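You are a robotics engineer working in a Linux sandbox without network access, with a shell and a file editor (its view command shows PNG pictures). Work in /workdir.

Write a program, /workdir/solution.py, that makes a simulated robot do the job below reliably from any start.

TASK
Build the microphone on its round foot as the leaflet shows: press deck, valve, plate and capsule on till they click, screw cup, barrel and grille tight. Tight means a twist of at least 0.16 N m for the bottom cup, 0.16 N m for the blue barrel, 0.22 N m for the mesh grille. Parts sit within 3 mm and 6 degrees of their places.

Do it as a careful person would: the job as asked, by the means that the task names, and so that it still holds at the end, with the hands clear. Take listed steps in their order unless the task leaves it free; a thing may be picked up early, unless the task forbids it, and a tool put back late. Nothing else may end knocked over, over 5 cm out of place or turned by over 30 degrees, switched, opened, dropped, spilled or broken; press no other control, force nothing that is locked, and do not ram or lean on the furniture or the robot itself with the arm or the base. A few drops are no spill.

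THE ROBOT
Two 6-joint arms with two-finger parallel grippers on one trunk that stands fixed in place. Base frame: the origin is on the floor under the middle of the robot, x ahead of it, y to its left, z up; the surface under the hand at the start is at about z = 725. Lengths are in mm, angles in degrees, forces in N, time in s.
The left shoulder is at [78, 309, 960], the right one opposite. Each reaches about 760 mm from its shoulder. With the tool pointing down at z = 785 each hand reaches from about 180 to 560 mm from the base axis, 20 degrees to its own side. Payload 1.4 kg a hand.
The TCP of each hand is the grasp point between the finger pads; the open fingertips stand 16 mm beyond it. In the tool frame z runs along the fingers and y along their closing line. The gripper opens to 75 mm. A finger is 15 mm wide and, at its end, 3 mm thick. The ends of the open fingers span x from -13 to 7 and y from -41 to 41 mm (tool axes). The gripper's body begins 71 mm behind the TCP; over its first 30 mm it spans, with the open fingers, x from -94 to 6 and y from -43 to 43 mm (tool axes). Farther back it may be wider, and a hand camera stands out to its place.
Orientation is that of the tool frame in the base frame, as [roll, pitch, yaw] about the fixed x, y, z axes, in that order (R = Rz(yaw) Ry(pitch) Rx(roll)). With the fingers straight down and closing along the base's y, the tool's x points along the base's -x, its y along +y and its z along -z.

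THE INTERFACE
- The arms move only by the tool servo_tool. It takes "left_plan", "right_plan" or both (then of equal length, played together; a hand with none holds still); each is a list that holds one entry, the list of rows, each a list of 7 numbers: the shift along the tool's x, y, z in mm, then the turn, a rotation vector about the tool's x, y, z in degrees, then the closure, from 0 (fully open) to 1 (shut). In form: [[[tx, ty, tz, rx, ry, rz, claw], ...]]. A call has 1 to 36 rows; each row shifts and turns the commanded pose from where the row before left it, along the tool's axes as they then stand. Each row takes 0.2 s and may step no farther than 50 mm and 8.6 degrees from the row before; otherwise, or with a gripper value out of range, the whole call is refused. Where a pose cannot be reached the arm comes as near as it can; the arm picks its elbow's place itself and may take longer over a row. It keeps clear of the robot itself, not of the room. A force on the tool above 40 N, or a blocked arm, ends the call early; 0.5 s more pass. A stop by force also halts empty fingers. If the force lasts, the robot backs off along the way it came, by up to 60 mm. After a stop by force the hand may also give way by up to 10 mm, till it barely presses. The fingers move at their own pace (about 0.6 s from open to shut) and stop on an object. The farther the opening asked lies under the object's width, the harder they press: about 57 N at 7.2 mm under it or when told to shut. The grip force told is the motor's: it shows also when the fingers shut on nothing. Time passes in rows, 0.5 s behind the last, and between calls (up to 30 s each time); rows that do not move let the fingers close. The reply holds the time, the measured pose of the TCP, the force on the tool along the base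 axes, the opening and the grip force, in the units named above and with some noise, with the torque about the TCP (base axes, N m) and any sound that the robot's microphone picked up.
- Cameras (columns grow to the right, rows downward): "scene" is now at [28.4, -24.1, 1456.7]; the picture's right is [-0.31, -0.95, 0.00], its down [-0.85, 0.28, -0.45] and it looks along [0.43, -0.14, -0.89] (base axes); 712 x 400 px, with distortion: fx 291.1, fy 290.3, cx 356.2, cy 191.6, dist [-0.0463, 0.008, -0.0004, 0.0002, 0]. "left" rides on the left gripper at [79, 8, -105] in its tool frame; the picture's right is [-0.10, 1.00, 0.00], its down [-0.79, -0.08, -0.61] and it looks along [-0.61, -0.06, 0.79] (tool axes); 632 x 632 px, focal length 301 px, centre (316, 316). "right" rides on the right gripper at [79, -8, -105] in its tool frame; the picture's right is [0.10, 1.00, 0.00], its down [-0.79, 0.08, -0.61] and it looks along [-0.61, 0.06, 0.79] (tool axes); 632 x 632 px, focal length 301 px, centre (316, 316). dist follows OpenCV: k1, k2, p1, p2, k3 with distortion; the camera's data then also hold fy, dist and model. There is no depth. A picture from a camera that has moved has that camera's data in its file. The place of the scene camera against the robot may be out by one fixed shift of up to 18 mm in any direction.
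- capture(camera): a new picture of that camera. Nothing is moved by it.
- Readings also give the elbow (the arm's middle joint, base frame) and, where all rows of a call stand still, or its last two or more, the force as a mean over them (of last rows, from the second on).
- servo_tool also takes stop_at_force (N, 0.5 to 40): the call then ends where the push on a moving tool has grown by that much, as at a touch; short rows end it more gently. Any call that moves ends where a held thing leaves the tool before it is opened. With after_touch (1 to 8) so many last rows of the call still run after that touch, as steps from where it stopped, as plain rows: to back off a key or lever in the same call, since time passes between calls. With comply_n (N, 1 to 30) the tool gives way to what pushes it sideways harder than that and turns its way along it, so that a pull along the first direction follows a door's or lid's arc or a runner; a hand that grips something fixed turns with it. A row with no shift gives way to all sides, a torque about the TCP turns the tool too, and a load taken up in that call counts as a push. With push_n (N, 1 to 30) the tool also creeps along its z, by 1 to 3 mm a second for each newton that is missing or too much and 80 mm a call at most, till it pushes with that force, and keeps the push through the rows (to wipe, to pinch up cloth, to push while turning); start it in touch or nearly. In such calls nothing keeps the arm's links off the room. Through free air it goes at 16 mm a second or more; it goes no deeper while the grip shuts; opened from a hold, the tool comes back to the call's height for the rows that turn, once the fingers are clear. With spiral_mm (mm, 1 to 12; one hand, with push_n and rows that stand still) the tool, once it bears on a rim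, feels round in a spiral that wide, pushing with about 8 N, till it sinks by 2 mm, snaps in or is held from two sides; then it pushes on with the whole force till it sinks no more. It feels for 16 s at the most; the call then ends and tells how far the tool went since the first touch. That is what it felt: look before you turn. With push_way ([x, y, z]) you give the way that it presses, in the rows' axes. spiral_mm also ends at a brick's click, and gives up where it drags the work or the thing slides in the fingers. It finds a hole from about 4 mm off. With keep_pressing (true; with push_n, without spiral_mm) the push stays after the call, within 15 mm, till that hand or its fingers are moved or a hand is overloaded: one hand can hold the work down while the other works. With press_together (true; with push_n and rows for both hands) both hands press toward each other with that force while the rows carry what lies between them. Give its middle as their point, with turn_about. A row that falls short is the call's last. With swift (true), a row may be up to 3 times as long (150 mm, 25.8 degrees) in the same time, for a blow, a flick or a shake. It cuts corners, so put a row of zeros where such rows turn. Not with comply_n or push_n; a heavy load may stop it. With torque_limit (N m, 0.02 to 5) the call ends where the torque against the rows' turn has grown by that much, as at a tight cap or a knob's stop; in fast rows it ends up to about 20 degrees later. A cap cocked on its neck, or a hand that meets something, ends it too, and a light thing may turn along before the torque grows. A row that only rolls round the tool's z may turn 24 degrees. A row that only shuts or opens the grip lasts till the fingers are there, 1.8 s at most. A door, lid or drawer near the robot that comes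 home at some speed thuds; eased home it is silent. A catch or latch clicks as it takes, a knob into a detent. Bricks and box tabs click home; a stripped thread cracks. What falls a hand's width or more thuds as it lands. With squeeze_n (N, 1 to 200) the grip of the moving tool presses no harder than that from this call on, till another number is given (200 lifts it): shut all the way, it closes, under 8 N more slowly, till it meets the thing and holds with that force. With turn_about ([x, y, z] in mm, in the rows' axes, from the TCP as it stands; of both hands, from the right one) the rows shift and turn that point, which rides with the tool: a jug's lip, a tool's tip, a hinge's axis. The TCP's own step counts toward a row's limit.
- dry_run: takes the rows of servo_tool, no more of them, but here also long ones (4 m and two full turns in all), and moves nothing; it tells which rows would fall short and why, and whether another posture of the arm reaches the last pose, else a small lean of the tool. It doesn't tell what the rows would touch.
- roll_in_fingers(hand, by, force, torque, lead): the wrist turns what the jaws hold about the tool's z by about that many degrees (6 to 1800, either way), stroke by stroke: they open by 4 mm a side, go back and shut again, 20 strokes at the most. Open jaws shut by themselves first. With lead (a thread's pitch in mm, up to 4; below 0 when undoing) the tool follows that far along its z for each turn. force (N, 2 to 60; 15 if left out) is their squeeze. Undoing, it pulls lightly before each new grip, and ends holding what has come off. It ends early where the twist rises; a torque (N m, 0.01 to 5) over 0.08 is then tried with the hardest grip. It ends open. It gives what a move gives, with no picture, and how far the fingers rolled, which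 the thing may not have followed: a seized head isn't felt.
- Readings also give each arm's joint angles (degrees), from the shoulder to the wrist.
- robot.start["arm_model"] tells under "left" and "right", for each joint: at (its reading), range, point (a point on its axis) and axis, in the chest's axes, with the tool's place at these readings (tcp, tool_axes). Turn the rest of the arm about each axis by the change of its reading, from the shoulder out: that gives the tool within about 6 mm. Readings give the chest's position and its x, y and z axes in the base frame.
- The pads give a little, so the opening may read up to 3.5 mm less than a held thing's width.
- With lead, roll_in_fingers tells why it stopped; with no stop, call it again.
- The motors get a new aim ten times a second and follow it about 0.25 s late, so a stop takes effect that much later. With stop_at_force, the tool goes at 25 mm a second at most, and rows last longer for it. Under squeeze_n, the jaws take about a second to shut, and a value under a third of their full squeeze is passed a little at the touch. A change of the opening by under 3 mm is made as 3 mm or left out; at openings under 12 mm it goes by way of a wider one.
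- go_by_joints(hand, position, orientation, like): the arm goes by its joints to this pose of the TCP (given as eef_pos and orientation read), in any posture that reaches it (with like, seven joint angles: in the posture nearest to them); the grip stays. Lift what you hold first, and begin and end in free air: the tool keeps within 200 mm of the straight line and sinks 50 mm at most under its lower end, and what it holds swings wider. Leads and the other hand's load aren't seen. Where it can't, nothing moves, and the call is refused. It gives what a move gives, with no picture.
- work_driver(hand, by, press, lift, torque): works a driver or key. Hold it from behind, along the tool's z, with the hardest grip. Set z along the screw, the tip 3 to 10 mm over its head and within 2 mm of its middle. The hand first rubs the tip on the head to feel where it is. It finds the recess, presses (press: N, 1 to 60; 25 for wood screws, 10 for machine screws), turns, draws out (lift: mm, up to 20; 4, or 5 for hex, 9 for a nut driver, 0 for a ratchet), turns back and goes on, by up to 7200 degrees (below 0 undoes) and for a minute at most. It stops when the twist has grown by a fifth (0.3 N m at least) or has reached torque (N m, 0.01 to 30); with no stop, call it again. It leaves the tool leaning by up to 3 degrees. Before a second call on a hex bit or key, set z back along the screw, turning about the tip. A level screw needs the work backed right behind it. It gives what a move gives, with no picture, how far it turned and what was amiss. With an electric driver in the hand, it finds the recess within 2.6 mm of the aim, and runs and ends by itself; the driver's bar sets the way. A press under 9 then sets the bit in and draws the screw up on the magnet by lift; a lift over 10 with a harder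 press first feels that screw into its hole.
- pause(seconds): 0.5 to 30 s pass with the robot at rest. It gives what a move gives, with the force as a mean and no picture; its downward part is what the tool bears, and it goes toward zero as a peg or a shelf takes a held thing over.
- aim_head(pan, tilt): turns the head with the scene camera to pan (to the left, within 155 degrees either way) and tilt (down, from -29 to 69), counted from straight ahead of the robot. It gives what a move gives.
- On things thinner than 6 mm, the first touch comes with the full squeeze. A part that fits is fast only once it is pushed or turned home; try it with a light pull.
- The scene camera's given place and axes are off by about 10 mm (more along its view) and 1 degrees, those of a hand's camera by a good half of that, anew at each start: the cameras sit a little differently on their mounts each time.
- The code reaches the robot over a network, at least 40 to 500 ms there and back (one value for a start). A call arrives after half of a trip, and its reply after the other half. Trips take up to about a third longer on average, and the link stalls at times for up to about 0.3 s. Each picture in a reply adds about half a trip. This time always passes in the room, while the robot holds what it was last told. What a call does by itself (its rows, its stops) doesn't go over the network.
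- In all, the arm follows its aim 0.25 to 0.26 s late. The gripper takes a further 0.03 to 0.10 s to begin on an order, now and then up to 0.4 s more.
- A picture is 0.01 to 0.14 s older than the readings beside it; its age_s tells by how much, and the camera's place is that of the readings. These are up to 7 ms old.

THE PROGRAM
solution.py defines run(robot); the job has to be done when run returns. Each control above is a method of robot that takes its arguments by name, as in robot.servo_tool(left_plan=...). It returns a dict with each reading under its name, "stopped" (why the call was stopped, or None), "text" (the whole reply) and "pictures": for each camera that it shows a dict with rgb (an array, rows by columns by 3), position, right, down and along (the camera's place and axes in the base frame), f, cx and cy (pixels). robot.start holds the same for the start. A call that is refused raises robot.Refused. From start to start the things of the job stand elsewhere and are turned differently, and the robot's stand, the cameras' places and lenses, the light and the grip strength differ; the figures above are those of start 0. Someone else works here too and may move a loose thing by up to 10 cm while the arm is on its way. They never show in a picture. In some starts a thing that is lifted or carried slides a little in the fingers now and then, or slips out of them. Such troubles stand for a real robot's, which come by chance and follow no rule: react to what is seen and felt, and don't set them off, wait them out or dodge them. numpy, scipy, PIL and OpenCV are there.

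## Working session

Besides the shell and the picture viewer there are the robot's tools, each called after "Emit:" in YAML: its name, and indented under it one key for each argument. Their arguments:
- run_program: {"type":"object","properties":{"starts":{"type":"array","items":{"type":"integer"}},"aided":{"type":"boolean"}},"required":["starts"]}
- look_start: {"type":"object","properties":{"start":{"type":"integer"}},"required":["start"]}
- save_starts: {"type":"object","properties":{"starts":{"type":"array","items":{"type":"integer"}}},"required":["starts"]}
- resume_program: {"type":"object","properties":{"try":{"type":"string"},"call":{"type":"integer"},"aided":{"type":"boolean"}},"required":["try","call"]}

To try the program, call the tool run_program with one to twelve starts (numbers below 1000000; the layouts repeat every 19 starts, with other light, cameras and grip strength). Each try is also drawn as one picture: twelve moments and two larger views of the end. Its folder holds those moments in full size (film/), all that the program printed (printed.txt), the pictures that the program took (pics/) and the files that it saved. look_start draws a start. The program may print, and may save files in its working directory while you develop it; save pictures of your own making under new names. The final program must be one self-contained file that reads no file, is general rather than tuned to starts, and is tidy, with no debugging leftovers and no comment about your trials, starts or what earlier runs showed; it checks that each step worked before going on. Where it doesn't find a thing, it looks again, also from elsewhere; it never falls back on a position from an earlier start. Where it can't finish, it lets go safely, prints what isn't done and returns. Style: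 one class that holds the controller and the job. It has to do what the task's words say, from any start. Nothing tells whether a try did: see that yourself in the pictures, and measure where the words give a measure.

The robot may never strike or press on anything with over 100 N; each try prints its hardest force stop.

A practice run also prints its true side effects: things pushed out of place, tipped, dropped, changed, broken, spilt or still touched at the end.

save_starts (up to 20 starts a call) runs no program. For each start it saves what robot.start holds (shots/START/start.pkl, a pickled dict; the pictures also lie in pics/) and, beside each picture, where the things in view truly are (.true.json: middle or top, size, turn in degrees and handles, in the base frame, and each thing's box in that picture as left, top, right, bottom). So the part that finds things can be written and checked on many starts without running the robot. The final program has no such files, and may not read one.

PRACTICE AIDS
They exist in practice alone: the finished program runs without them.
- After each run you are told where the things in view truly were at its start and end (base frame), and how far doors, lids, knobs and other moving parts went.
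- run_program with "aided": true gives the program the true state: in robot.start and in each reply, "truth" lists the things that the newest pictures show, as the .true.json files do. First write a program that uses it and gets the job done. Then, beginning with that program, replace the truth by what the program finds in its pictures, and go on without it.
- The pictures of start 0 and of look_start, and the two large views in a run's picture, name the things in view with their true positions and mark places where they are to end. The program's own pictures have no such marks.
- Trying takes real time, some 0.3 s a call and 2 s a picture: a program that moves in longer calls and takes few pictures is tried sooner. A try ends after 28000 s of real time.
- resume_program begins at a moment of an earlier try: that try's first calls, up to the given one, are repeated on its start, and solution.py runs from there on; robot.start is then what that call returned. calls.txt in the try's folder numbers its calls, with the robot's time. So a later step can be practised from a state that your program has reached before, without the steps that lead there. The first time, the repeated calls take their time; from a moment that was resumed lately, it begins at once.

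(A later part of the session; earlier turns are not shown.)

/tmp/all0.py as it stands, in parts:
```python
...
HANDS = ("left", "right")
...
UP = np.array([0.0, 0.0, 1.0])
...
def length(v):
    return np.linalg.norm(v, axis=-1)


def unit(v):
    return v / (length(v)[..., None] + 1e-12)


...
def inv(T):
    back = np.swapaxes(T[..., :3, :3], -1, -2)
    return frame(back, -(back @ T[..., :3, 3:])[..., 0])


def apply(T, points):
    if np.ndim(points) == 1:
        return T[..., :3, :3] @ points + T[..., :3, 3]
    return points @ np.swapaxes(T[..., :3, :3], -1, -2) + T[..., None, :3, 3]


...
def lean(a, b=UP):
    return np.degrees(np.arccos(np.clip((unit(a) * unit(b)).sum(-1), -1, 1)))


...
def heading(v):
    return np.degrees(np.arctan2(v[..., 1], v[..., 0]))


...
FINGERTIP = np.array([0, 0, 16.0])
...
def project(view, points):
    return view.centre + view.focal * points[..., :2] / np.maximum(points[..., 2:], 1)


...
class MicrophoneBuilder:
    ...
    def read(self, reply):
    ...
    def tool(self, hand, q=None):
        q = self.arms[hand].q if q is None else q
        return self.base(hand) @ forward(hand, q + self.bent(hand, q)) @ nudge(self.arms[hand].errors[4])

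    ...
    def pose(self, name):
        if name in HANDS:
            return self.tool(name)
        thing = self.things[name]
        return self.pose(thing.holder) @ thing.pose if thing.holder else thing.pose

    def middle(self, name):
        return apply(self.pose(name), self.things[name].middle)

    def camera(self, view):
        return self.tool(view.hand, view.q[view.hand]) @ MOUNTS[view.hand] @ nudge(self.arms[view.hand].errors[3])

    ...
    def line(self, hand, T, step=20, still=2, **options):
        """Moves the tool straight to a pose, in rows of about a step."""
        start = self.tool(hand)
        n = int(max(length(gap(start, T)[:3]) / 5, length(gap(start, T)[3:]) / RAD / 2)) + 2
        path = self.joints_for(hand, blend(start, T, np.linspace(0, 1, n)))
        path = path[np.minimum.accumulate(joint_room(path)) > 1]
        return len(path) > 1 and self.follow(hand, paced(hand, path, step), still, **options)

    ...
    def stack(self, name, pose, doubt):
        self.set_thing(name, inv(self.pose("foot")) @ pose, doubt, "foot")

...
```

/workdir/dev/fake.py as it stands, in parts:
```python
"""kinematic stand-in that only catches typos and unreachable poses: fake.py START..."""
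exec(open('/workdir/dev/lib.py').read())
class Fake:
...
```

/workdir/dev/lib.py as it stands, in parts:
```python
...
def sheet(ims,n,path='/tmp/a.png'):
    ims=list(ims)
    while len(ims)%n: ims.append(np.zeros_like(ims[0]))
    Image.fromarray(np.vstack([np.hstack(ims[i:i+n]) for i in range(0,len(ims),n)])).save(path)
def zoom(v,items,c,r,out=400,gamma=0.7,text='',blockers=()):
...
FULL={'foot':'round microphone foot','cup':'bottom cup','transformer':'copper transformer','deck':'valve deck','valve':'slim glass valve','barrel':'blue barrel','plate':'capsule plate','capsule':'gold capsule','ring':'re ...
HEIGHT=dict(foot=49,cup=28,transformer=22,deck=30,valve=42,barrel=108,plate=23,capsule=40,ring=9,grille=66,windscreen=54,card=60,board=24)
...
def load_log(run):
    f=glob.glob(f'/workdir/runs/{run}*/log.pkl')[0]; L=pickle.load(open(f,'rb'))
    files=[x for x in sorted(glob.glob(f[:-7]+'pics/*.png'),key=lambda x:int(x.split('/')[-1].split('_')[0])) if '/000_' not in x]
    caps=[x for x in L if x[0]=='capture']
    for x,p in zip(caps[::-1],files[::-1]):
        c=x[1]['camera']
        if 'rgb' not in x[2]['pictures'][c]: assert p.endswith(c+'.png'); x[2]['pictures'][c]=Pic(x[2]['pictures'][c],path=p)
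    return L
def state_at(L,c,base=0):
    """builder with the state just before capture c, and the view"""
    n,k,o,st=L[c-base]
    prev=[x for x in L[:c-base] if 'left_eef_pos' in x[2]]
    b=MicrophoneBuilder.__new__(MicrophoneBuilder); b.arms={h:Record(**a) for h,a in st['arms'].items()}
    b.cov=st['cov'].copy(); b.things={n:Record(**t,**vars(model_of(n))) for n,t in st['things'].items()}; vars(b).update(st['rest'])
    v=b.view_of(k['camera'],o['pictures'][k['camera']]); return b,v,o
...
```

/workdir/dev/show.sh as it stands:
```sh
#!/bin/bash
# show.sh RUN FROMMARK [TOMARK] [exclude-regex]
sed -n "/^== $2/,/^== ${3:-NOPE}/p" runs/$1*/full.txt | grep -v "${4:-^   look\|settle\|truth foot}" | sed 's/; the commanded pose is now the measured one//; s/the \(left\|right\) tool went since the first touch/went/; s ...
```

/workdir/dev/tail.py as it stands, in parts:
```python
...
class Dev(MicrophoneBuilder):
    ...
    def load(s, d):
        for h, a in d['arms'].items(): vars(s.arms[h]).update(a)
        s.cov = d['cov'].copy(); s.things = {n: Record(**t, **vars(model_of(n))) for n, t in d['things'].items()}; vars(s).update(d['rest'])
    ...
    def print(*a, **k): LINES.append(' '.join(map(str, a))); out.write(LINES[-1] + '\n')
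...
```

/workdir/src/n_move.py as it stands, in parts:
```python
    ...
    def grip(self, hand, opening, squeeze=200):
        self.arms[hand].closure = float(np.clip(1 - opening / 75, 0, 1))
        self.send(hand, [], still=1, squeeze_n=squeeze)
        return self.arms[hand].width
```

View /tmp/a.png

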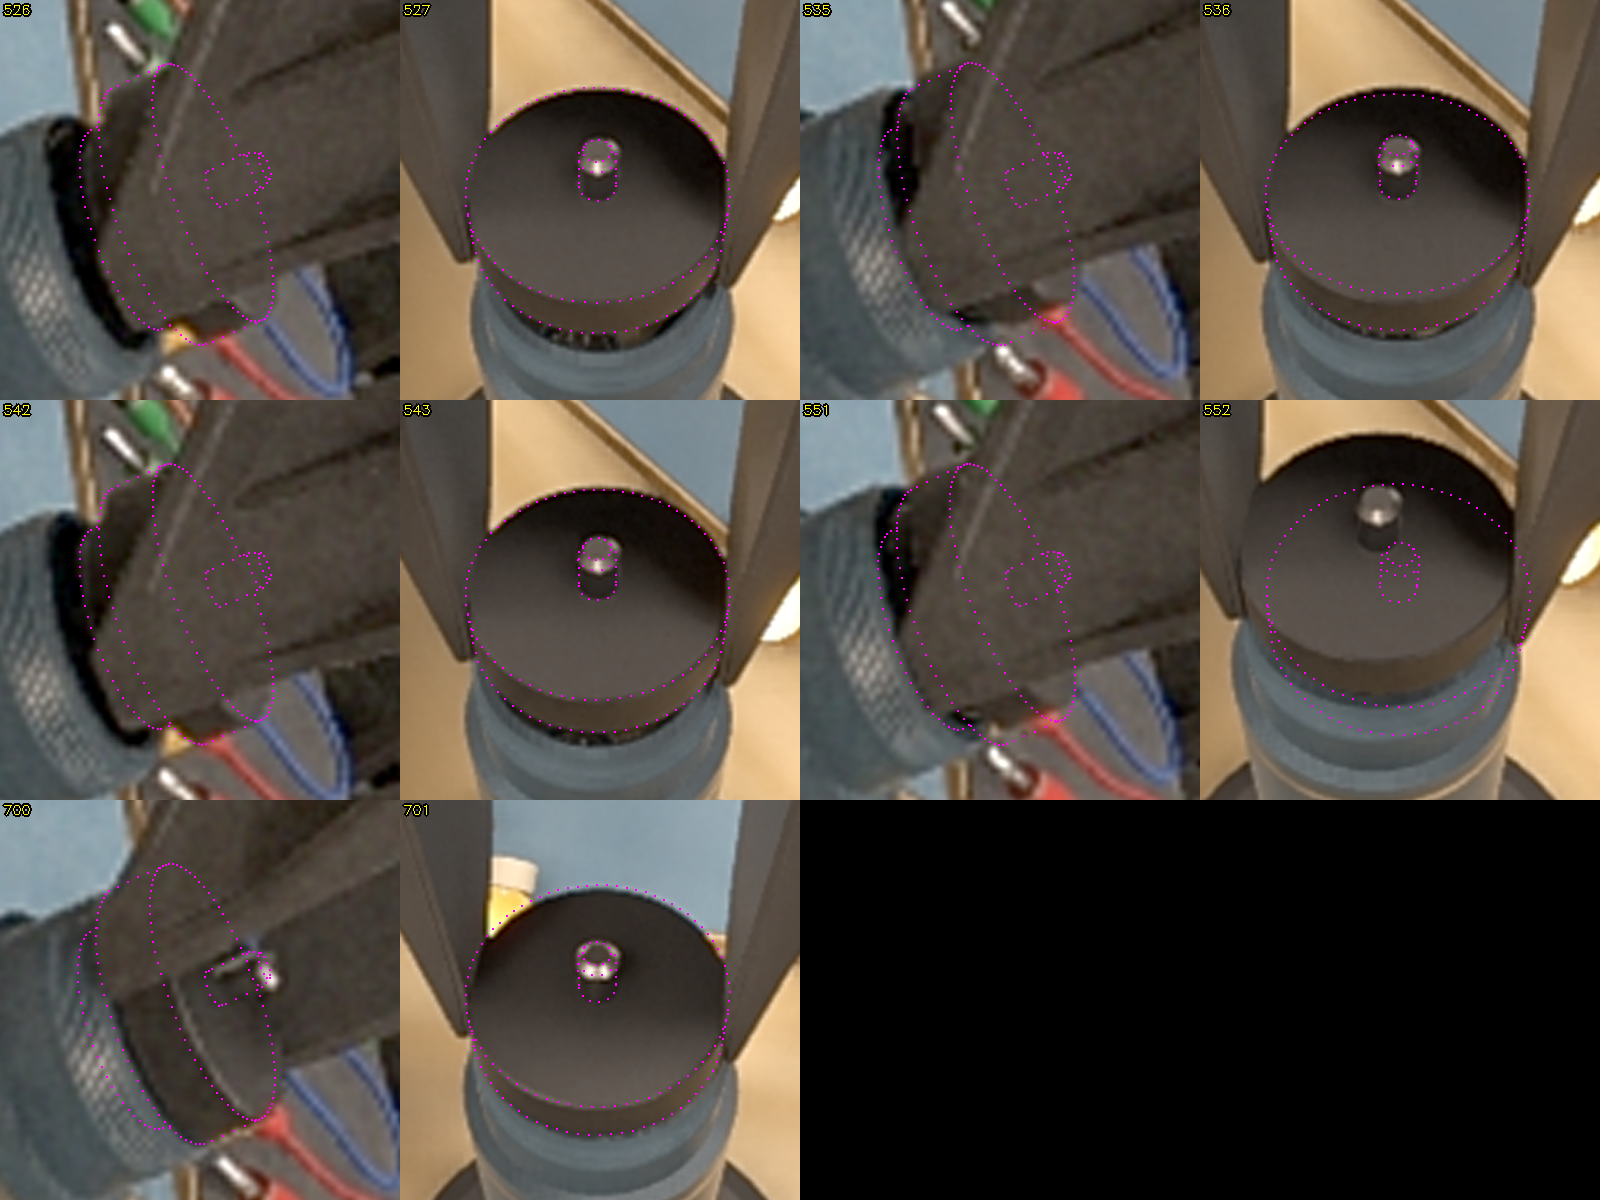

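```bash
cd /workdir; cat > /tmp/t5.py <<'EOF'
exec(open('/workdir/dev/lib.py').read())
run,name,on,c0,c1=sys.argv[1],sys.argv[2],sys.argv[3],int(sys.argv[4]),int(sys.argv[5])
L=load_log(run); T={}
for c,(n,k,o,st) in enumerate(L):
    for t in o.get('truth',[]): T[t['name']]=t
    if c0<=c<=c1 and n=='capture' and L[c-1][0]!='capture':
        b,v,o=state_at(L,c); p,q=T[FULL[name]],T[FULL[on]]
        h=b.things[name].holder
        e=apply(b.pose(name),UP*HEIGHT[name]/2)-apply(b.pose(on),UP*HEIGHT[on]/2)
        print(c,'true',np.subtract(p['centre'],q['centre']),p['tilt'],'est',e,'%.1f'%lean(b.pose(name)[:3,2]),'toolx %.0f'%heading(b.tool(h)[:3,0]) if h in HANDS else '')
EOF
OMP_NUM_THREADS=1 python /tmp/t5.py 023_start88 plate barrel 520 710
```

```text
523 true [ 1. -1. 83.] 1 est [ 0.47 -0.49 80.04] 0.7 toolx -134
526 true [ 0.  1. 70.] 0 est [-0.21  1.07 70.43] 0.2 toolx -134
535 true [ 1.  1. 65.] 1 est [-0.65 -0.47 63.47] 0.5 toolx -134
539 true [-1. -1. 74.] 3 est [-1.22  0.62 73.32] 0.4 toolx -134
542 true [ 0.  0. 69.] 2 est [-0.19  0.21 69.48] 0.1 toolx -134
551 true [ 0. -1. 65.] 2 est [-0.65 -1.46 63.51] 1.0 toolx -134
555 true [-3. -2. 70.] 1 est [-2.43 -0.57 71.59] 0.3 toolx -134
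558 true [-1. -1. 69.] 1 est [-2.03 -0.3  70.31] 0.3 toolx -134
569 true [ 0. -1. 65.] 1 est [-1.09 -1.31 64.08] 0.6 toolx -134
573 true [ 0. -1. 73.] 1 est [-0.15  0.64 74.1 ] 0.3 toolx -134
576 true [ 0.  1. 70.] 1 est [ 0.38  1.03 70.37] 0.3 toolx -134
585 true [ 1.  1. 65.] 1 est [-0.17  0.35 63.93] 0.4 toolx -134
589 true [ 0. -1. 71.] 1 est [-0.64  0.4  72.95] 0.6 toolx -134
592 true [ 0. -1. 71.] 1 est [-0.15 -0.11 72.13] 0.3 toolx -134
602 true [ 1. -1. 65.] 1 est [ 0.16 -0.95 63.46] 1.1 toolx -134
606 true [ 1.  0. 68.] 1 est [ 0.85  0.56 70.13] 0.8 toolx -135
609 true [ 1.  1. 71.] 1 est [ 0.33  1.96 71.89] 0.2 toolx -135
625 true [ 0.  2. 65.] 1 est [-0.96  0.9  63.92] 1.0 toolx -135
629 true [ 1.  2. 71.] 1 est [ 0.88  3.52 72.47] 0.2 toolx -135
632 true [ 2.  1. 69.] 1 est [ 1.86  1.88 70.11] 0.2 toolx -135
643 true [ 0. -1. 65.] 1 est [-1.34 -1.92 63.95] 1.9 toolx -135
647 true [-1. -2. 69.] 1 est [-0.69 -0.29 70.77] 0.9 toolx -135
650 true [ 1.  2. 70.] 1 est [ 0.94  2.49 70.66] 0.1 toolx -135
661 true [ 1.  2. 65.] 1 est [ 0.06  0.77 63.73] 1.1 toolx -135
665 true [ 0.  1. 72.] 1 est [ 0.45  2.51 73.41] 0.5 toolx -135
670 true [ 204. -133.  -50.] 2 est [ 205.18 -132.56  -48.18] 1.2 toolx -163
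676 true [ 200. -135.  -89.] 0 est [ 201.1  -135.46  -88.43] 0.6 
678 true [ 200. -135.  -89.] 0 est [ 202.87 -134.6   -88.41] 0.6 
680 true [ 200. -135.  -89.] 0 est [ 202.83 -134.86  -88.4 ] 0.6 
685 true [ 201. -134.  -34.] 0 est [ 202.49 -134.11  -33.82] 0.4 toolx -166
687 true [ 2.  2. 82.] 1 est [ 1.87  1.48 80.43] 1.0 toolx -177
690 true [ 2.  3. 69.] 1 est [ 1.74  2.55 70.18] 0.5 toolx -177
700 true [ 0.  1. 61.] 1 est [ 0.02  1.44 60.55] 0.7 toolx -176
```

```bash
cd /workdir; for r in runs/02[123]_start*; do echo -n "${r:5} "; for p in cup transformer deck valve card barrel plate capsule ring grille windscreen; do echo -n "${p:0:4}:$(grep -c "rel dipped $p" $r/full.txt) "; done; echo " SL $(grep -c SLIDE $r/full.txt)"; done; grep -h "rel entered plate" runs/02[23]*/full.txt | cut -c1-70
```

```text
021_start58 cup:1 tran:1 deck:1 valv:1 card:3 barr:7 plat:1 caps:1 ring:0 gril:0 wind:0  SL 2
021_start59 cup:1 tran:0 deck:0 valv:0 card:0 barr:2 plat:1 caps:0 ring:1 gril:3 wind:0  SL 2
021_start63 cup:0 tran:0 deck:0 valv:0 card:0 barr:0 plat:0 caps:0 ring:0 gril:0 wind:0  SL 0
021_start64 cup:1 tran:1 deck:1 valv:0 card:3 barr:3 plat:1 caps:1 ring:0 gril:0 wind:0  SL 2
021_start66 cup:0 tran:0 deck:0 valv:0 card:0 barr:0 plat:0 caps:0 ring:0 gril:0 wind:0  SL 0
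021_start67 cup:1 tran:1 deck:1 valv:1 card:0 barr:0 plat:0 caps:0 ring:0 gril:0 wind:0  SL 3
021_start68 cup:1 tran:1 deck:1 valv:9 card:7 barr:2 plat:0 caps:0 ring:0 gril:0 wind:0  SL 8
021_start70 cup:1 tran:0 deck:0 valv:0 card:0 barr:24 plat:0 caps:0 ring:0 gril:0 wind:0  SL 1
021_start71 cup:1 tran:1 deck:1 valv:11 card:1 barr:2 plat:1 caps:0 ring:0 gril:0 wind:0  SL 4
021_start72 cup:1 tran:1 deck:2 valv:1 card:4 barr:2 plat:0 caps:0 ring:0 gril:0 wind:0  SL 1
021_start73 cup:1 tran:0 deck:0 valv:0 card:0 barr:4 plat:0 caps:0 ring:0 gril:0 wind:0  SL 3
021_start74 cup:1 tran:1 deck:1 valv:0 card:1 barr:2 plat:0 caps:0 ring:0 gril:0 wind:0  SL 1
022_start76 cup:2 tran:1 deck:1 valv:1 card:2 barr:2 plat:1 caps:1 ring:1 gril:1 wind:1  SL 2
022_start77 cup:1 tran:0 deck:1 valv:0 card:0 barr:2 plat:1 caps:0 ring:1 gril:7 wind:0  SL 1
022_start78 cup:1 tran:1 deck:1 valv:0 card:2 barr:2 plat:1 caps:1 ring:1 gril:1 wind:3  SL 11
022_start79 cup:1 tran:1 deck:1 valv:8 card:2 barr:0 plat:0 caps:0 ring:0 gril:0 wind:0  SL 13
022_start80 cup:1 tran:1 deck:1 valv:1 card:2 barr:3 plat:1 caps:5 ring:1 gril:1 wind:3  SL 6
022_start81 cup:2 tran:0 deck:1 valv:0 card:0 barr:2 plat:1 caps:1 ring:1 gril:1 wind:1  SL 4
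022_start82 cup:1 tran:1 deck:1 valv:1 card:2 barr:0 plat:0 caps:0 ring:0 gril:0 wind:0  SL 0
022_start83 cup:1 tran:1 deck:1 valv:1 card:4 barr:2 plat:1 caps:1 ring:1 gril:1 wind:0  SL 4
022_start84 cup:1 tran:1 deck:1 valv:1 card:2 barr:2 plat:1 caps:1 ring:1 gril:1 wind:1  SL 5
022_start85 cup:1 tran:0 deck:1 valv:0 card:0 barr:2 plat:1 caps:1 ring:1 gril:1 wind:1  SL 6
022_start86 cup:2 tran:1 deck:1 valv:1 card:3 barr:3 plat:1 caps:1 ring:1 gril:0 wind:0  SL 10
022_start87 cup:1 tran:1 deck:1 valv:1 card:4 barr:2 plat:1 caps:1 ring:1 gril:8 wind:0  SL 12
023_start88 cup:1 tran:1 deck:1 valv:1 card:2 barr:2 plat:9 caps:2 ring:1 gril:1 wind:2  SL 15
023_start89 cup:1 tran:1 deck:1 valv:1 card:0 barr:0 plat:0 caps:0 ring:0 gril:0 wind:0  SL 3
023_start90 cup:1 tran:1 deck:1 valv:1 card:1 barr:2 plat:1 caps:1 ring:1 gril:1 wind:3  SL 6
023_start91 cup:1 tran:1 deck:1 valv:1 card:2 barr:0 plat:0 caps:0 ring:0 gril:0 wind:0  SL 6
023_start92 cup:1 tran:1 deck:1 valv:1 card:2 barr:2 plat:1 caps:1 ring:1 gril:1 wind:3  SL 5
023_start93 cup:1 tran:1 deck:1 valv:1 card:3 barr:0 plat:0 caps:0 ring:0 gril:0 wind:0  SL 0
023_start94 cup:1 tran:1 deck:1 valv:1 card:1 barr:2 plat:1 caps:1 ring:1 gril:1 wind:4  SL 8
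023_start95 cup:2 tran:1 deck:1 valv:1 card:1 barr:2 plat:1 caps:1 ring:1 gril:1 wind:1  SL 0
   rel entered plate [ 0.29 -0.51  0.75] tilt [-0.07 -0.39] t 1017.4 F
   rel entered plate [-0.01 -0.04  0.88] tilt [-0.11  0.4 ] t 802.5 F 
   rel entered plate [ 0.02 -0.15  1.79] tilt [ 0.98 -0.09] t 972.8 F 
   rel entered plate [ 0.04 -0.16  1.3 ] tilt [0.4  1.26] t 1074.9 F [
   rel entered plate [-0.19  0.1   1.16] tilt [ 0.35 -0.05] t 996.5 F 
   rel entered plate [-0.06  0.72  1.87] tilt [ 0.4  -0.78] t 1189.5 F
   rel entered plate [0.18 0.1  1.37] tilt [-0.02  0.15] t 1084.7 F [ 
   rel entered plate [-0.37 -0.22  0.89] tilt [0.64 0.24] t 859.0 F [3
   rel entered plate [0.31 0.15 1.06] tilt [-0.78  0.34] t 1529.7 F [2
   rel entered plate [ 0.08 -0.42  1.13] tilt [0.   0.18] t 1163.8 F [
   rel entered plate [-0.01 -0.43  1.2 ] tilt [-0.36 -0.56] t 1336.7 F
   rel entered plate [-0.1   0.38  1.37] tilt [0.06 0.12] t 1089.0 F [
   rel entered plate [-0.21  0.16  0.98] tilt [0.56 0.15] t 1007.9 F [
   rel entered plate [-0.01 -0.4   0.63] tilt [0.21 0.83] t 1034.5 F [
   rel entered plate [-0.23 -0.06  1.51] tilt [-0.05  0.26] t 1022.7 F
```

```bash
cd /workdir; cat > /tmp/t6.py <<'EOF'
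exec(open('/workdir/dev/lib.py').read())
L=load_log('023_start88')
for c in (518,523,526,535,539,542,685,690,700):
    b,v,o=state_at(L,c); th=b.things['plate']; G=inv(th.pose)
    print(c,'tip in plate frame',apply(G,FINGERTIP),'slant %.1f'%lean(-G[:3,2]), b.arms['right'].errors[3][:3])
ims=[]
for c in (526,535,539,690,700):
    b,v,o=state_at(L,c); back=inv(b.camera(v)); p=apply(back,b.middle('plate'))
    it=[(b.things[n].shape,back@b.pose(n)) for n in ('plate','barrel')]+[(v.grippers['right'],back@b.tool('right'))]
    ims+=[zoom(v,it,project(v,p),32*v.focal/p[2],320,.5,text=str(c)),zoom(v,[],project(v,p),32*v.focal/p[2],320,.45)]
sheet(ims[::2]+ims[1::2],5)
EOF
OMP_NUM_THREADS=1 python /tmp/t6.py
```

```text
518 tip in plate frame [-0.83  0.19  8.72] slant 0.5 [-1.33  1.45 -6.7 ]
523 tip in plate frame [ 3.   -0.57  4.16] slant 1.1 [-1.35  1.45 -6.68]
526 tip in plate frame [ 1.83 -0.37  2.05] slant 0.8 [-1.36  1.47 -6.67]
535 tip in plate frame [ 1.79 -0.35  2.22] slant 0.3 [-1.38  1.48 -6.65]
539 tip in plate frame [ 1.11 -0.15  2.58] slant 2.8 [-1.4   1.48 -6.64]
542 tip in plate frame [ 1.22 -0.23  2.16] slant 1.5 [-1.42  1.48 -6.62]
685 tip in plate frame [-0.02  0.01  8.09] slant 0.2 [-1.6   1.47 -6.2 ]
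690 tip in plate frame [-0.44  0.12  6.61] slant 0.8 [-1.55  1.54 -6.18]
700 tip in plate frame [-0.5   0.12  6.7 ] slant 0.7 [-1.53  1.56 -6.17]
```

```bash
cd /workdir; W=200 dev/show.sh 023_start88 barrel_done plate_held "truth foot"; cat > /tmp/t7.py <<'EOF'
exec(open('/workdir/dev/lib.py').read())
L=load_log('023_start88')
for c in range(505,519):
    n,k,o,st=L[c]; t=[t for t in o.get('truth',[]) if t['name']==FULL['plate']]
    print(c,n,o.get('right_eef_pos'),o.get('right_force'),o.get('right_gripper_width'),t and (t[0]['centre'],t[0]['tilt']))
caps=[c for c in range(505,528) if L[c][0]=='capture' and L[c][1]['camera']=='right']
ims=[]
for c in caps:
    b,v,o=state_at(L,c); back=inv(b.camera(v)); p=apply(back,b.middle('plate'))
    it=[(b.things[n].shape,back@b.pose(n)) for n in ('plate',)]+[(v.grippers['right'],back@b.tool('right'))]
    ims+=[zoom(v,it,project(v,p),42*v.focal/p[2],400,.5,text=str(c))]
sheet(ims,4)
EOF
OMP_NUM_THREADS=1 python /tmp/t7.py
```

```text
== barrel_done call 504 t 972.7
 plan plate 0.9s right rank 0 slant 0 steep 1 open 61 cost 18 fit
 look 508 r right 0.94/3/0.0 winds 0.91/1/0.3 plate 0.81/2/1.0
 look 510 r right 0.93/3/0.0 winds 0.89/0/0.2 plate 0.74/2/0.5
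 settle r 0 calls miss 0.80 -> 0.80 [-0.32 -0.5 -0.76] t 997.6
 settle r 3 calls miss 1.26 -> 0.74 [-0.69 -0.2 0.28] t 1004.1
 grip r (0.0, 200) 37.4 59.6 t 1005.8
 look 518 r right 0.84/9/0.0 winds 0.89/1/0.3 plate 0.75/24/5.9
 truth plate [485.0, -164.0, 803.0] yaw -177.0 tilt 0 [791.0, 814.0] {} | est [ 486.09 -169.06 802.22] tilt 1.3
== plate_held call 518 t 1007.9
505 servo_tool [294.3, -236.8, 816.3] [0.5, -0.4, -0.2] 75.1 ([485.0, -164.0, 748.0], 0)
506 go_by_joints [294.2, -236.4, 816.3] [-0.5, 0.5, -1.0] 75.1 ([485.0, -164.0, 748.0], 0)
507 servo_tool [486.6, -163.2, 818.1] [-0.3, 0.3, -1.7] 60.9 ([485.0, -164.0, 748.0], 0)
508 capture None None None ([485.0, -164.0, 748.0], 0)
509 servo_tool [486.0, -162.4, 778.9] [0.0, -0.2, 1.3] 60.9 ([485.0, -164.0, 748.0], 0)
510 capture None None None ([485.0, -164.0, 748.0], 0)
511 servo_tool [486.7, -163.0, 765.1] [-0.3, 0.4, 1.5] 60.9 ([485.0, -164.0, 748.0], 0)
512 servo_tool [485.1, -163.8, 760.4] [0.3, -0.3, 1.7] 60.9 ([485.0, -164.0, 748.0], 0)
513 servo_tool [483.9, -164.1, 757.7] [-1.5, 0.1, 1.3] 60.9 ([485.0, -164.0, 748.0], 0)
514 servo_tool [487.1, -163.2, 762.9] [7.0, 2.7, -1.8] 60.9 ([485.0, -164.0, 748.0], 0)
515 servo_tool [487.2, -163.2, 760.1] [-3.1, -1.7, 1.2] 60.9 ([485.0, -164.0, 748.0], 0)
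516 servo_tool [483.9, -164.3, 754.5] [-2.3, -1.2, 1.4] 37.4 ([485.0, -164.0, 748.0], 0)
517 servo_tool [484.7, -164.8, 809.7] [-0.9, 0.8, -1.3] 37.4 ([485.0, -164.0, 803.0], 0)
518 capture None None None ([485.0, -164.0, 803.0], 0)
```

```bash
cd /workdir; W=150 dev/show.sh 023_start88 grille_in grille_done "^   look\|settle\|truth foot" | cut -c1-150 | head -60; W=200 dev/show.sh 023_start90 deck_done trouble336 "truth foot"
```

```text
== grille_in call 886 t 1672.0
 rel pre-wiggle grille [-0. 0.67 6.57] tilt [-0.3 -0.05] t 1679.1 F [ 1.4 -0.7 7.3] [-0.06, -0.08, 0.01] w 45.9
 rel wiggled grille [-0.04 0.72 6.41] tilt [-0.29 -0.06] t 1683.5 F [1.1 0.5 8.7] [-0.08, -0.09, 0.04] w 45.9
 rel stroke 52 lag 1.1 grille [ 0.78 -0.59 6.16] tilt [-0.63 0.02] t 1687.9 F [3.1 1. 7.8] [-0.01, 0.05, 0.08] w 45.9
 grip r (59,) 58.8 0.2 t 1690.2
 grip r (0,) 45.9 59.8 t 1700.4
 rel stroke 150 lag 0.2 grille [-2.95 -1.74 3.77] tilt [0.35 0.08] t 1707.8 F [4.5 2.7 9.8] [-0.67, 0.71, 0.08] w 45.9
 grip r (59,) 58.8 0.1 t 1710.1
 grip r (0,) 46.2 59.6 t 1720.1
 rel stroke 150 lag 0.2 grille [-2.16 0.3 4.02] tilt [ 0.2 -0.86] t 1729.0 F [ 3.9 2.9 10.2] [-0.42, 0.93, 0.07] w 46.2
 grip r (59,) 59.2 0.0 t 1731.3
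 grip r (0,) 46.6 59.8 t 1741.3
 ! 915 servo_tool 1745.6 {'row8': 'the torque grew by the amount asked'}
 rel stroke 46 lag 0.0 grille [-0.39 0.21 0. ] tilt [ 1.99 -0.32] t 1745.6 F [-1.2 1.7 0.3] [-0.53, -0.19, -0.07] w 46.6
 truth grille [285.0, -28.0, 918.0] yaw -165.0 tilt 0 [885.0, 951.0] {} | est [282.39 -33.46 915.7 ] tilt 2.2
 grip r (59,) 58.5 0.1 t 1747.5
 grip r (0,) 45.9 59.7 t 1756.8
 rel lean 14 grille [-2. 2.11 2.76] tilt [ 0.37 -0.45] t 1758.2 F [-0.3 -1.8 16.6] [1.11, -0.19, 0.08] w 45.9
 twist 2 J6 -107.5 lag -0.6 F [-1.1 -2.7 16.4] [1.08, -0.03, 0.07] foot 33.0 [285.0, -27.0] rel 161.0
 twist 3 J6 -106.3 lag -0.9 F [-0.6 -3.4 15.5] [1.04, -0.2, 0.07] foot 33.0 [285.0, -27.0] rel 160.0
 twist 4 J6 -105.4 lag -0.7 F [-1.7 -4. 15.1] [1.02, -0.26, 0.11] foot 33.0 [285.0, -27.0] rel 159.0
 twist 5 J6 -104.5 lag -0.6 F [-0.7 -2.4 14.8] [1.05, -0.17, 0.07] foot 33.0 [285.0, -27.0] rel 158.0
 rel stroke 149 lag 0.2 grille [-0.19 1.33 2.29] tilt [1.1 0.27] t 1769.8 F [ 0.8 5.8 10. ] [-0.91, -0.24, 0.07] w 45.9
 grip r (59,) 59.2 0.0 t 1772.1
 grip r (0,) 45.9 59.5 t 1779.3
 rel stroke 149 lag -0.0 grille [-0.41 1.34 1.68] tilt [1.31 0.3 ] t 1786.6 F [2.7 5.4 9. ] [-0.93, 0.03, 0.1] w 45.9
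 grip r (59,) 59.2 0.0 t 1788.9
 grip r (0,) 46.2 60.1 t 1796.0
 rel stroke 149 lag 0.0 grille [-0.26 -0.77 0.84] tilt [1.46 0.99] t 1803.5 F [2.1 7. 9.2] [-0.94, -0.23, 0.09] w 46.2
 grip r (59,) 59.5 0.0 t 1805.6
 grip r (0,) 45.9 60.1 t 1812.9
 rel stroke 149 lag 0.0 grille [ 0.58 -0.68 0.47] tilt [1.34 0.39] t 1820.7 F [2. 5.3 9.6] [-0.88, -0.06, 0.04] w 45.9
 grip r (59,) 58.8 0.0 t 1823.0
 grip r (0,) 46.2 60.8 t 1830.1
 rel stroke 149 lag 1.3 grille [ -7.79 -12.41 -1.29] tilt [2.69 2.91] t 1839.0 F [4.5 4.8 9.4] [-1.02, -0.06, 0.24] w 46.2
 grip r (59,) 59.2 0.1 t 1841.4
 grip r (0,) 38.8 59.9 t 1848.5
 ! 959 servo_tool 1851.6 {'row5': 'the held thing left the tool'}
Trouble: the grille has slipped out of the fingers.
TROUBLE 959 RuntimeError('the grille has slipped out of the fingers') lose:1522 < mind_grip:1220 < send:1210 < follow:1258
== trouble959 call 959 t 1851.6
 grip r (60,) 60.2 0.1 t 1853.0
 watch left True 0.2s dist 269 slope 17 bearing -70 q [ -6.6 11.9 45.11 32.46 -63.55 -21.58]
 watch right True 2.2s dist 192 slope 16 bearing 87 q [ 25.98 -6.07 36.54 33.48 46.48 -43.9 ]
 SLIDE foot [17.81 1.91 0.4 ] [ 0.16 -0.04 0. ]
 grip l (0, 200) 45.9 59.9 t 1895.3
 rel pre-wiggle grille [ 0.15 0.13 -0.06] tilt [-0.31 -0.43] t 1898.4 F [0.1 0.4 6.5] [-0.17, -0.09, -0.02] w 45.6
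 rel wiggled grille [ 0.13 0.11 -0.14] tilt [-0.3 -0.42] t 1902.7 F [-1.1 1. 7.2] [-0.14, -0.04, -0.01] w 45.6
 rel stroke 13 lag 2.7 grille [ 0.62 -0.18 -0.49] tilt [-0.5 -0.14] t 1905.7 F [ 1.4 -5.8 8.6] [0.41, 0.23, 0.51] w 45.6
 grip l (59,) 58.8 0.1 t 1908.0
 grip l (0,) 45.6 59.7 t 1916.6
 ! 992 servo_tool 1919.5 {'row4': 'the torque grew by the amount asked'}
 rel stroke 5 lag 0.0 grille [-2.76 -0.21 -0.22] tilt [ 0.45 -0.26] t 1919.5 F [ 2.7 -2.3 3.4] [-0.19, -0.05, -0.33] w 45.6
 truth grille [301.0, -27.0, 915.0] yaw 151.0 tilt 0 [882.0, 948.0] {} | est [298.5 -33.61 915.82] tilt 0.5
 grip l (59,) 59.5 0.1 t 1921.6
 grip l (0,) 45.2 59.7 t 1929.3
 rel lean 14 grille [-0.73 0.22 -1.38] tilt [0.29 0.12] t 1930.8 F [ 2.6 -3. 18.7] [0.66, 0.2, -0.1] w 45.2
 twist 2 J6 -55.6 lag 2.0 F [ 1.3 -3.3 19.1] [0.56, 0.21, 0.1] foot 16.0 [301.0, -26.0] rel 135.0
 twist 3 J6 -55.4 lag 2.8 F [ 0.7 -3. 17.8] [0.61, 0.18, 0.26] foot 16.0 [301.0, -26.0] rel 135.0
 twist 4 J6 -55.4 lag 3.8 F [ 1.2 -2.6 17.5] [0.56, 0.17, 0.37] foot 16.0 [301.0, -26.0] rel 135.0
== deck_done call 322 t 565.5
 plan valve 1.2s left rank 2 slant 105 steep 16 open 40 cost 33 -> LIE 260,318
 look 324 l left 0.85/0/0.0 stand 0.72/3/1.1 valve 0.52/3/1.2
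 reconsider valve True was 0.52 rival [0.3 0.6] shift [-0.51 0.6 2.03] turn 179
 pins -0.00 False
 plan valve 0.6s left rank 2 slant -52 steep 40 open 40 cost 48 fit
 look 326 l left 0.82/0/0.0 valve 0.55/2/1.8
 pins 0.35 False
 look 328 l left 0.83/0/0.0 valve 0.52/1/0.8
 pins 0.47 False
 settle l 1 calls miss 2.26 -> 2.21 [ 1.89 -0.91 -0.99] t 583.9
 settle l 2 calls miss 3.54 -> 3.53 [ 1.78 -0.95 -4.14] t 588.5
 ! 334 servo_tool 589.6 {'row1': 'the force on the tool passed its limit at 40 N (the readings are from after the stop)'}
 grip l (0.0, 40) 24.1 0.0 t 589.6
 grip l (39.8,) 40.1 0.0 t 591.2
Trouble: the valve isn't between the fingers.
TROUBLE 336 RuntimeError("the valve isn't between the fingers") lose:1522 < pinch:1544 < take:1551 < fetch:1987
== trouble336 call 336 t 593.3
```

```bash
cd /workdir; cat > /tmp/t8.py <<'EOF'
exec(open('/workdir/dev/lib.py').read())
L=load_log('023_start90')
for c in range(328,336):
    n,k,o,st=L[c]; t=[t for t in o.get('truth',[]) if t['name']==FULL['valve']]
    a=L[c+1][3]['arms']['left']
    print(c,n,o.get('left_eef_pos'),o.get('left_force'),o.get('left_gripper_width'),t and (t[0]['centre'],t[0]['tilt']),a['aim']-a['motors'],a['way'])
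# statistics of motion during the closing of the fingers, and force before it
import glob
rows=[]
for f in sorted(glob.glob('/workdir/runs/02[23]_start*/log.pkl')):
    try: L=pickle.load(open(f,'rb'))
    except Exception: continue
    last=None
    for c,(n,k,o,st) in enumerate(L):
        if n=='servo_tool' and 'squeeze_n' in k:
            h='left' if 'left_plan' in k else 'right'
            if k[h+'_plan'][0][0][6]==1 and not st['arms'][h]['held']:
                d=np.subtract(o[h+'_eef_pos'],last[h+'_eef_pos']); rows.append((length(d),d[2],last[h+'_force'][2],o[h+'_force'][2],o[h+'_gripper_width'],int(f.split('start')[1].split('/')[0]),c))
        if 'left_eef_pos' in o: last=o
R=np.array(rows); print(len(R),np.percentile(R[:,0],[50,75,90,95,99]),np.percentile(R[:,2],[50,75,90,95,99])); print(R[(R[:,0]>2.5)|(R[:,2]>7)])
EOF
OMP_NUM_THREADS=1 python /tmp/t8.py
```

```text
328 capture None None None ([540.0, 78.0, 746.0], 90) [-0.75  3.67  1.34 -4.35  0.85 -0.82] [-1.  1.  1. -1.  1. -1.]
329 servo_tool [526.3, 78.9, 762.0] [-0.7, 0.9, 4.1] 40.5 ([540.0, 78.0, 746.0], 90) [-0.38  1.73  1.04 -2.59  0.35 -0.47] [-1.  1.  1. -1.  1. -1.]
330 servo_tool [526.4, 79.0, 761.8] [-3.5, 1.8, 11.4] 40.1 ([540.0, 78.0, 746.0], 90) [-0.31  2.19  0.85 -2.07 -1.01  0.82] [-1.  1.  1. -1. -1.  1.]
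331 servo_tool [526.3, 78.5, 761.6] [-3.9, 2.4, 10.7] 40.1 ([540.0, 78.0, 746.0], 90) [-0.28  2.91  0.74 -3.06 -0.84  0.38] [-1.  1.  1. -1. -1.  1.]
332 servo_tool [526.5, 78.8, 761.4] [-6.1, 3.4, 11.5] 40.1 ([540.0, 78.0, 746.0], 90) [-0.34  3.61  0.73 -4.23  0.48  0.26] [-1.  1.  1. -1.  1.  1.]
333 servo_tool [526.8, 79.1, 761.2] [-6.4, 3.3, 12.9] 40.1 ([540.0, 78.0, 746.0], 90) [-0.31  3.54  0.76 -4.19  0.27  0.1 ] [-1.  1.  1. -1.  1.  1.]
334 servo_tool [530.0, 76.5, 760.5] [-2.5, 2.3, 4.5] 24.1 ([540.0, 78.0, 746.0], 90) [0. 0. 0. 0. 0. 0.] [0. 0. 0. 0. 0. 0.]
335 servo_tool [533.6, 81.0, 763.5] [-0.9, 1.1, 1.3] 40.1 ([540.0, 78.0, 746.0], 90) [ 0.45 -8.03 -1.96  8.1  -0.55 -0.15] [ 1. -1. -1.  1.  0.  0.]
260 [0.51 1.14 2.1  3.41 6.43] [1.4  2.2  4.9  5.7  8.39]
[[  4.94  -0.5    5.4    4.    28.6   76.   623.  ]
 [  4.29  -0.5    4.9    5.7   28.8   77.   446.  ]
 [  8.11   0.4    3.3    1.9   48.8   77.   588.  ]
 [  5.05   3.2    2.5    2.2    0.    77.   795.  ]
 [  5.13   0.5    5.6    3.4   28.6   78.   592.  ]
 [  2.97  -2.7    5.3    4.6   45.6   78.   699.  ]
 [  2.82  -0.2    3.8    3.4   16.8   79.   542.  ]
 [  2.77  -0.2    5.3    5.6   48.3   80.   725.  ]
 [ 10.19   1.6    5.4    2.7   37.8   83.   264.  ]
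 [  3.95  -0.4    7.2    5.9   48.6   83.   725.  ]
 [  2.69  -0.7    4.4    4.8   28.6   85.   461.  ]
 [  3.38   0.2    5.5    3.5   45.9   86.    59.  ]
 [  2.56  -0.4    5.8    5.4   16.8   86.   468.  ]
 [  4.04   0.4   -0.5   -0.4   37.4   88.   249.  ]
 [  6.59  -5.6    1.2    1.4   37.4   88.   516.  ]
 [  2.97   0.9    1.2    2.    28.6   88.   740.  ]
 [  0.95  -0.8   10.2    8.8   16.4   89.   249.  ]
 [  4.18  -0.7   12.9    4.5   24.1   90.   334.  ]
 [  0.88   0.3   10.1   10.2   16.7   90.   353.  ]
 [  6.32  -0.9    6.1    5.6   28.6   90.   622.  ]
 [  4.88   0.3    1.1    1.5   28.2   91.    37.  ]
 [  5.36   0.2    6.5    4.3   16.4   93.   302.  ]]
```

```bash
cd /workdir; cat > /tmp/t9.py <<'EOF'
exec(open('/workdir/dev/lib.py').read())
ims=[]; cand=[]
for run in ('023_start88','023_start90','023_start92','023_start93','023_start94','023_start95','022_start80','022_start83','022_start84'):
    L=load_log(run); best=[]
    for c,(n,k,o,st) in enumerate(L):
        if n=='capture' and st and 'card' in st['things'] and (st['things']['card']['holder'] in ('left','right') or st['things']['card']['holder']=='foot' and 'card' not in st['rest']['fitted']):
            for t in st['things'].values(): t.pop('shape',None)
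            b,v,o=state_at(L,c); seen=inv(b.camera(v))@b.pose('card'); eye=inv(seen)[:3,3]-[0,0,30]
            best.append((length(eye)/abs(unit(eye)[1]),c,eye))
    for _,c,eye in sorted(best,key=lambda x:x[0])[:1]:
        b,v,o=state_at(L,c); seen=inv(b.camera(v))@b.pose('card')
        zz,xx=np.mgrid[66:-6:-.125,-18:18:.125]; side=np.sign(eye[1])
        P=np.stack([xx*-side,0*xx+side*.9,zz],-1)
        im=cv2.remap(v.rgb,project(v,apply(seen,P)).astype(np.float32),None,cv2.INTER_CUBIC).copy()
        for z in range(0,61,10): cv2.line(im,(0,int((66-z)*8)),(14,int((66-z)*8)),(255,0,255),1)
        for x in (-12.1,0,12.1): cv2.line(im,(int((x+18)*8),560),(int((x+18)*8),575),(255,0,255),1)
        cv2.putText(im,f'{run[9:]} {c} {eye.round()}',(2,12),0,.4,(0,255,255),1); ims.append(im)
sheet(ims,5)
EOF
OMP_NUM_THREADS=1 python /tmp/t9.py
```

```text
(no output)
```

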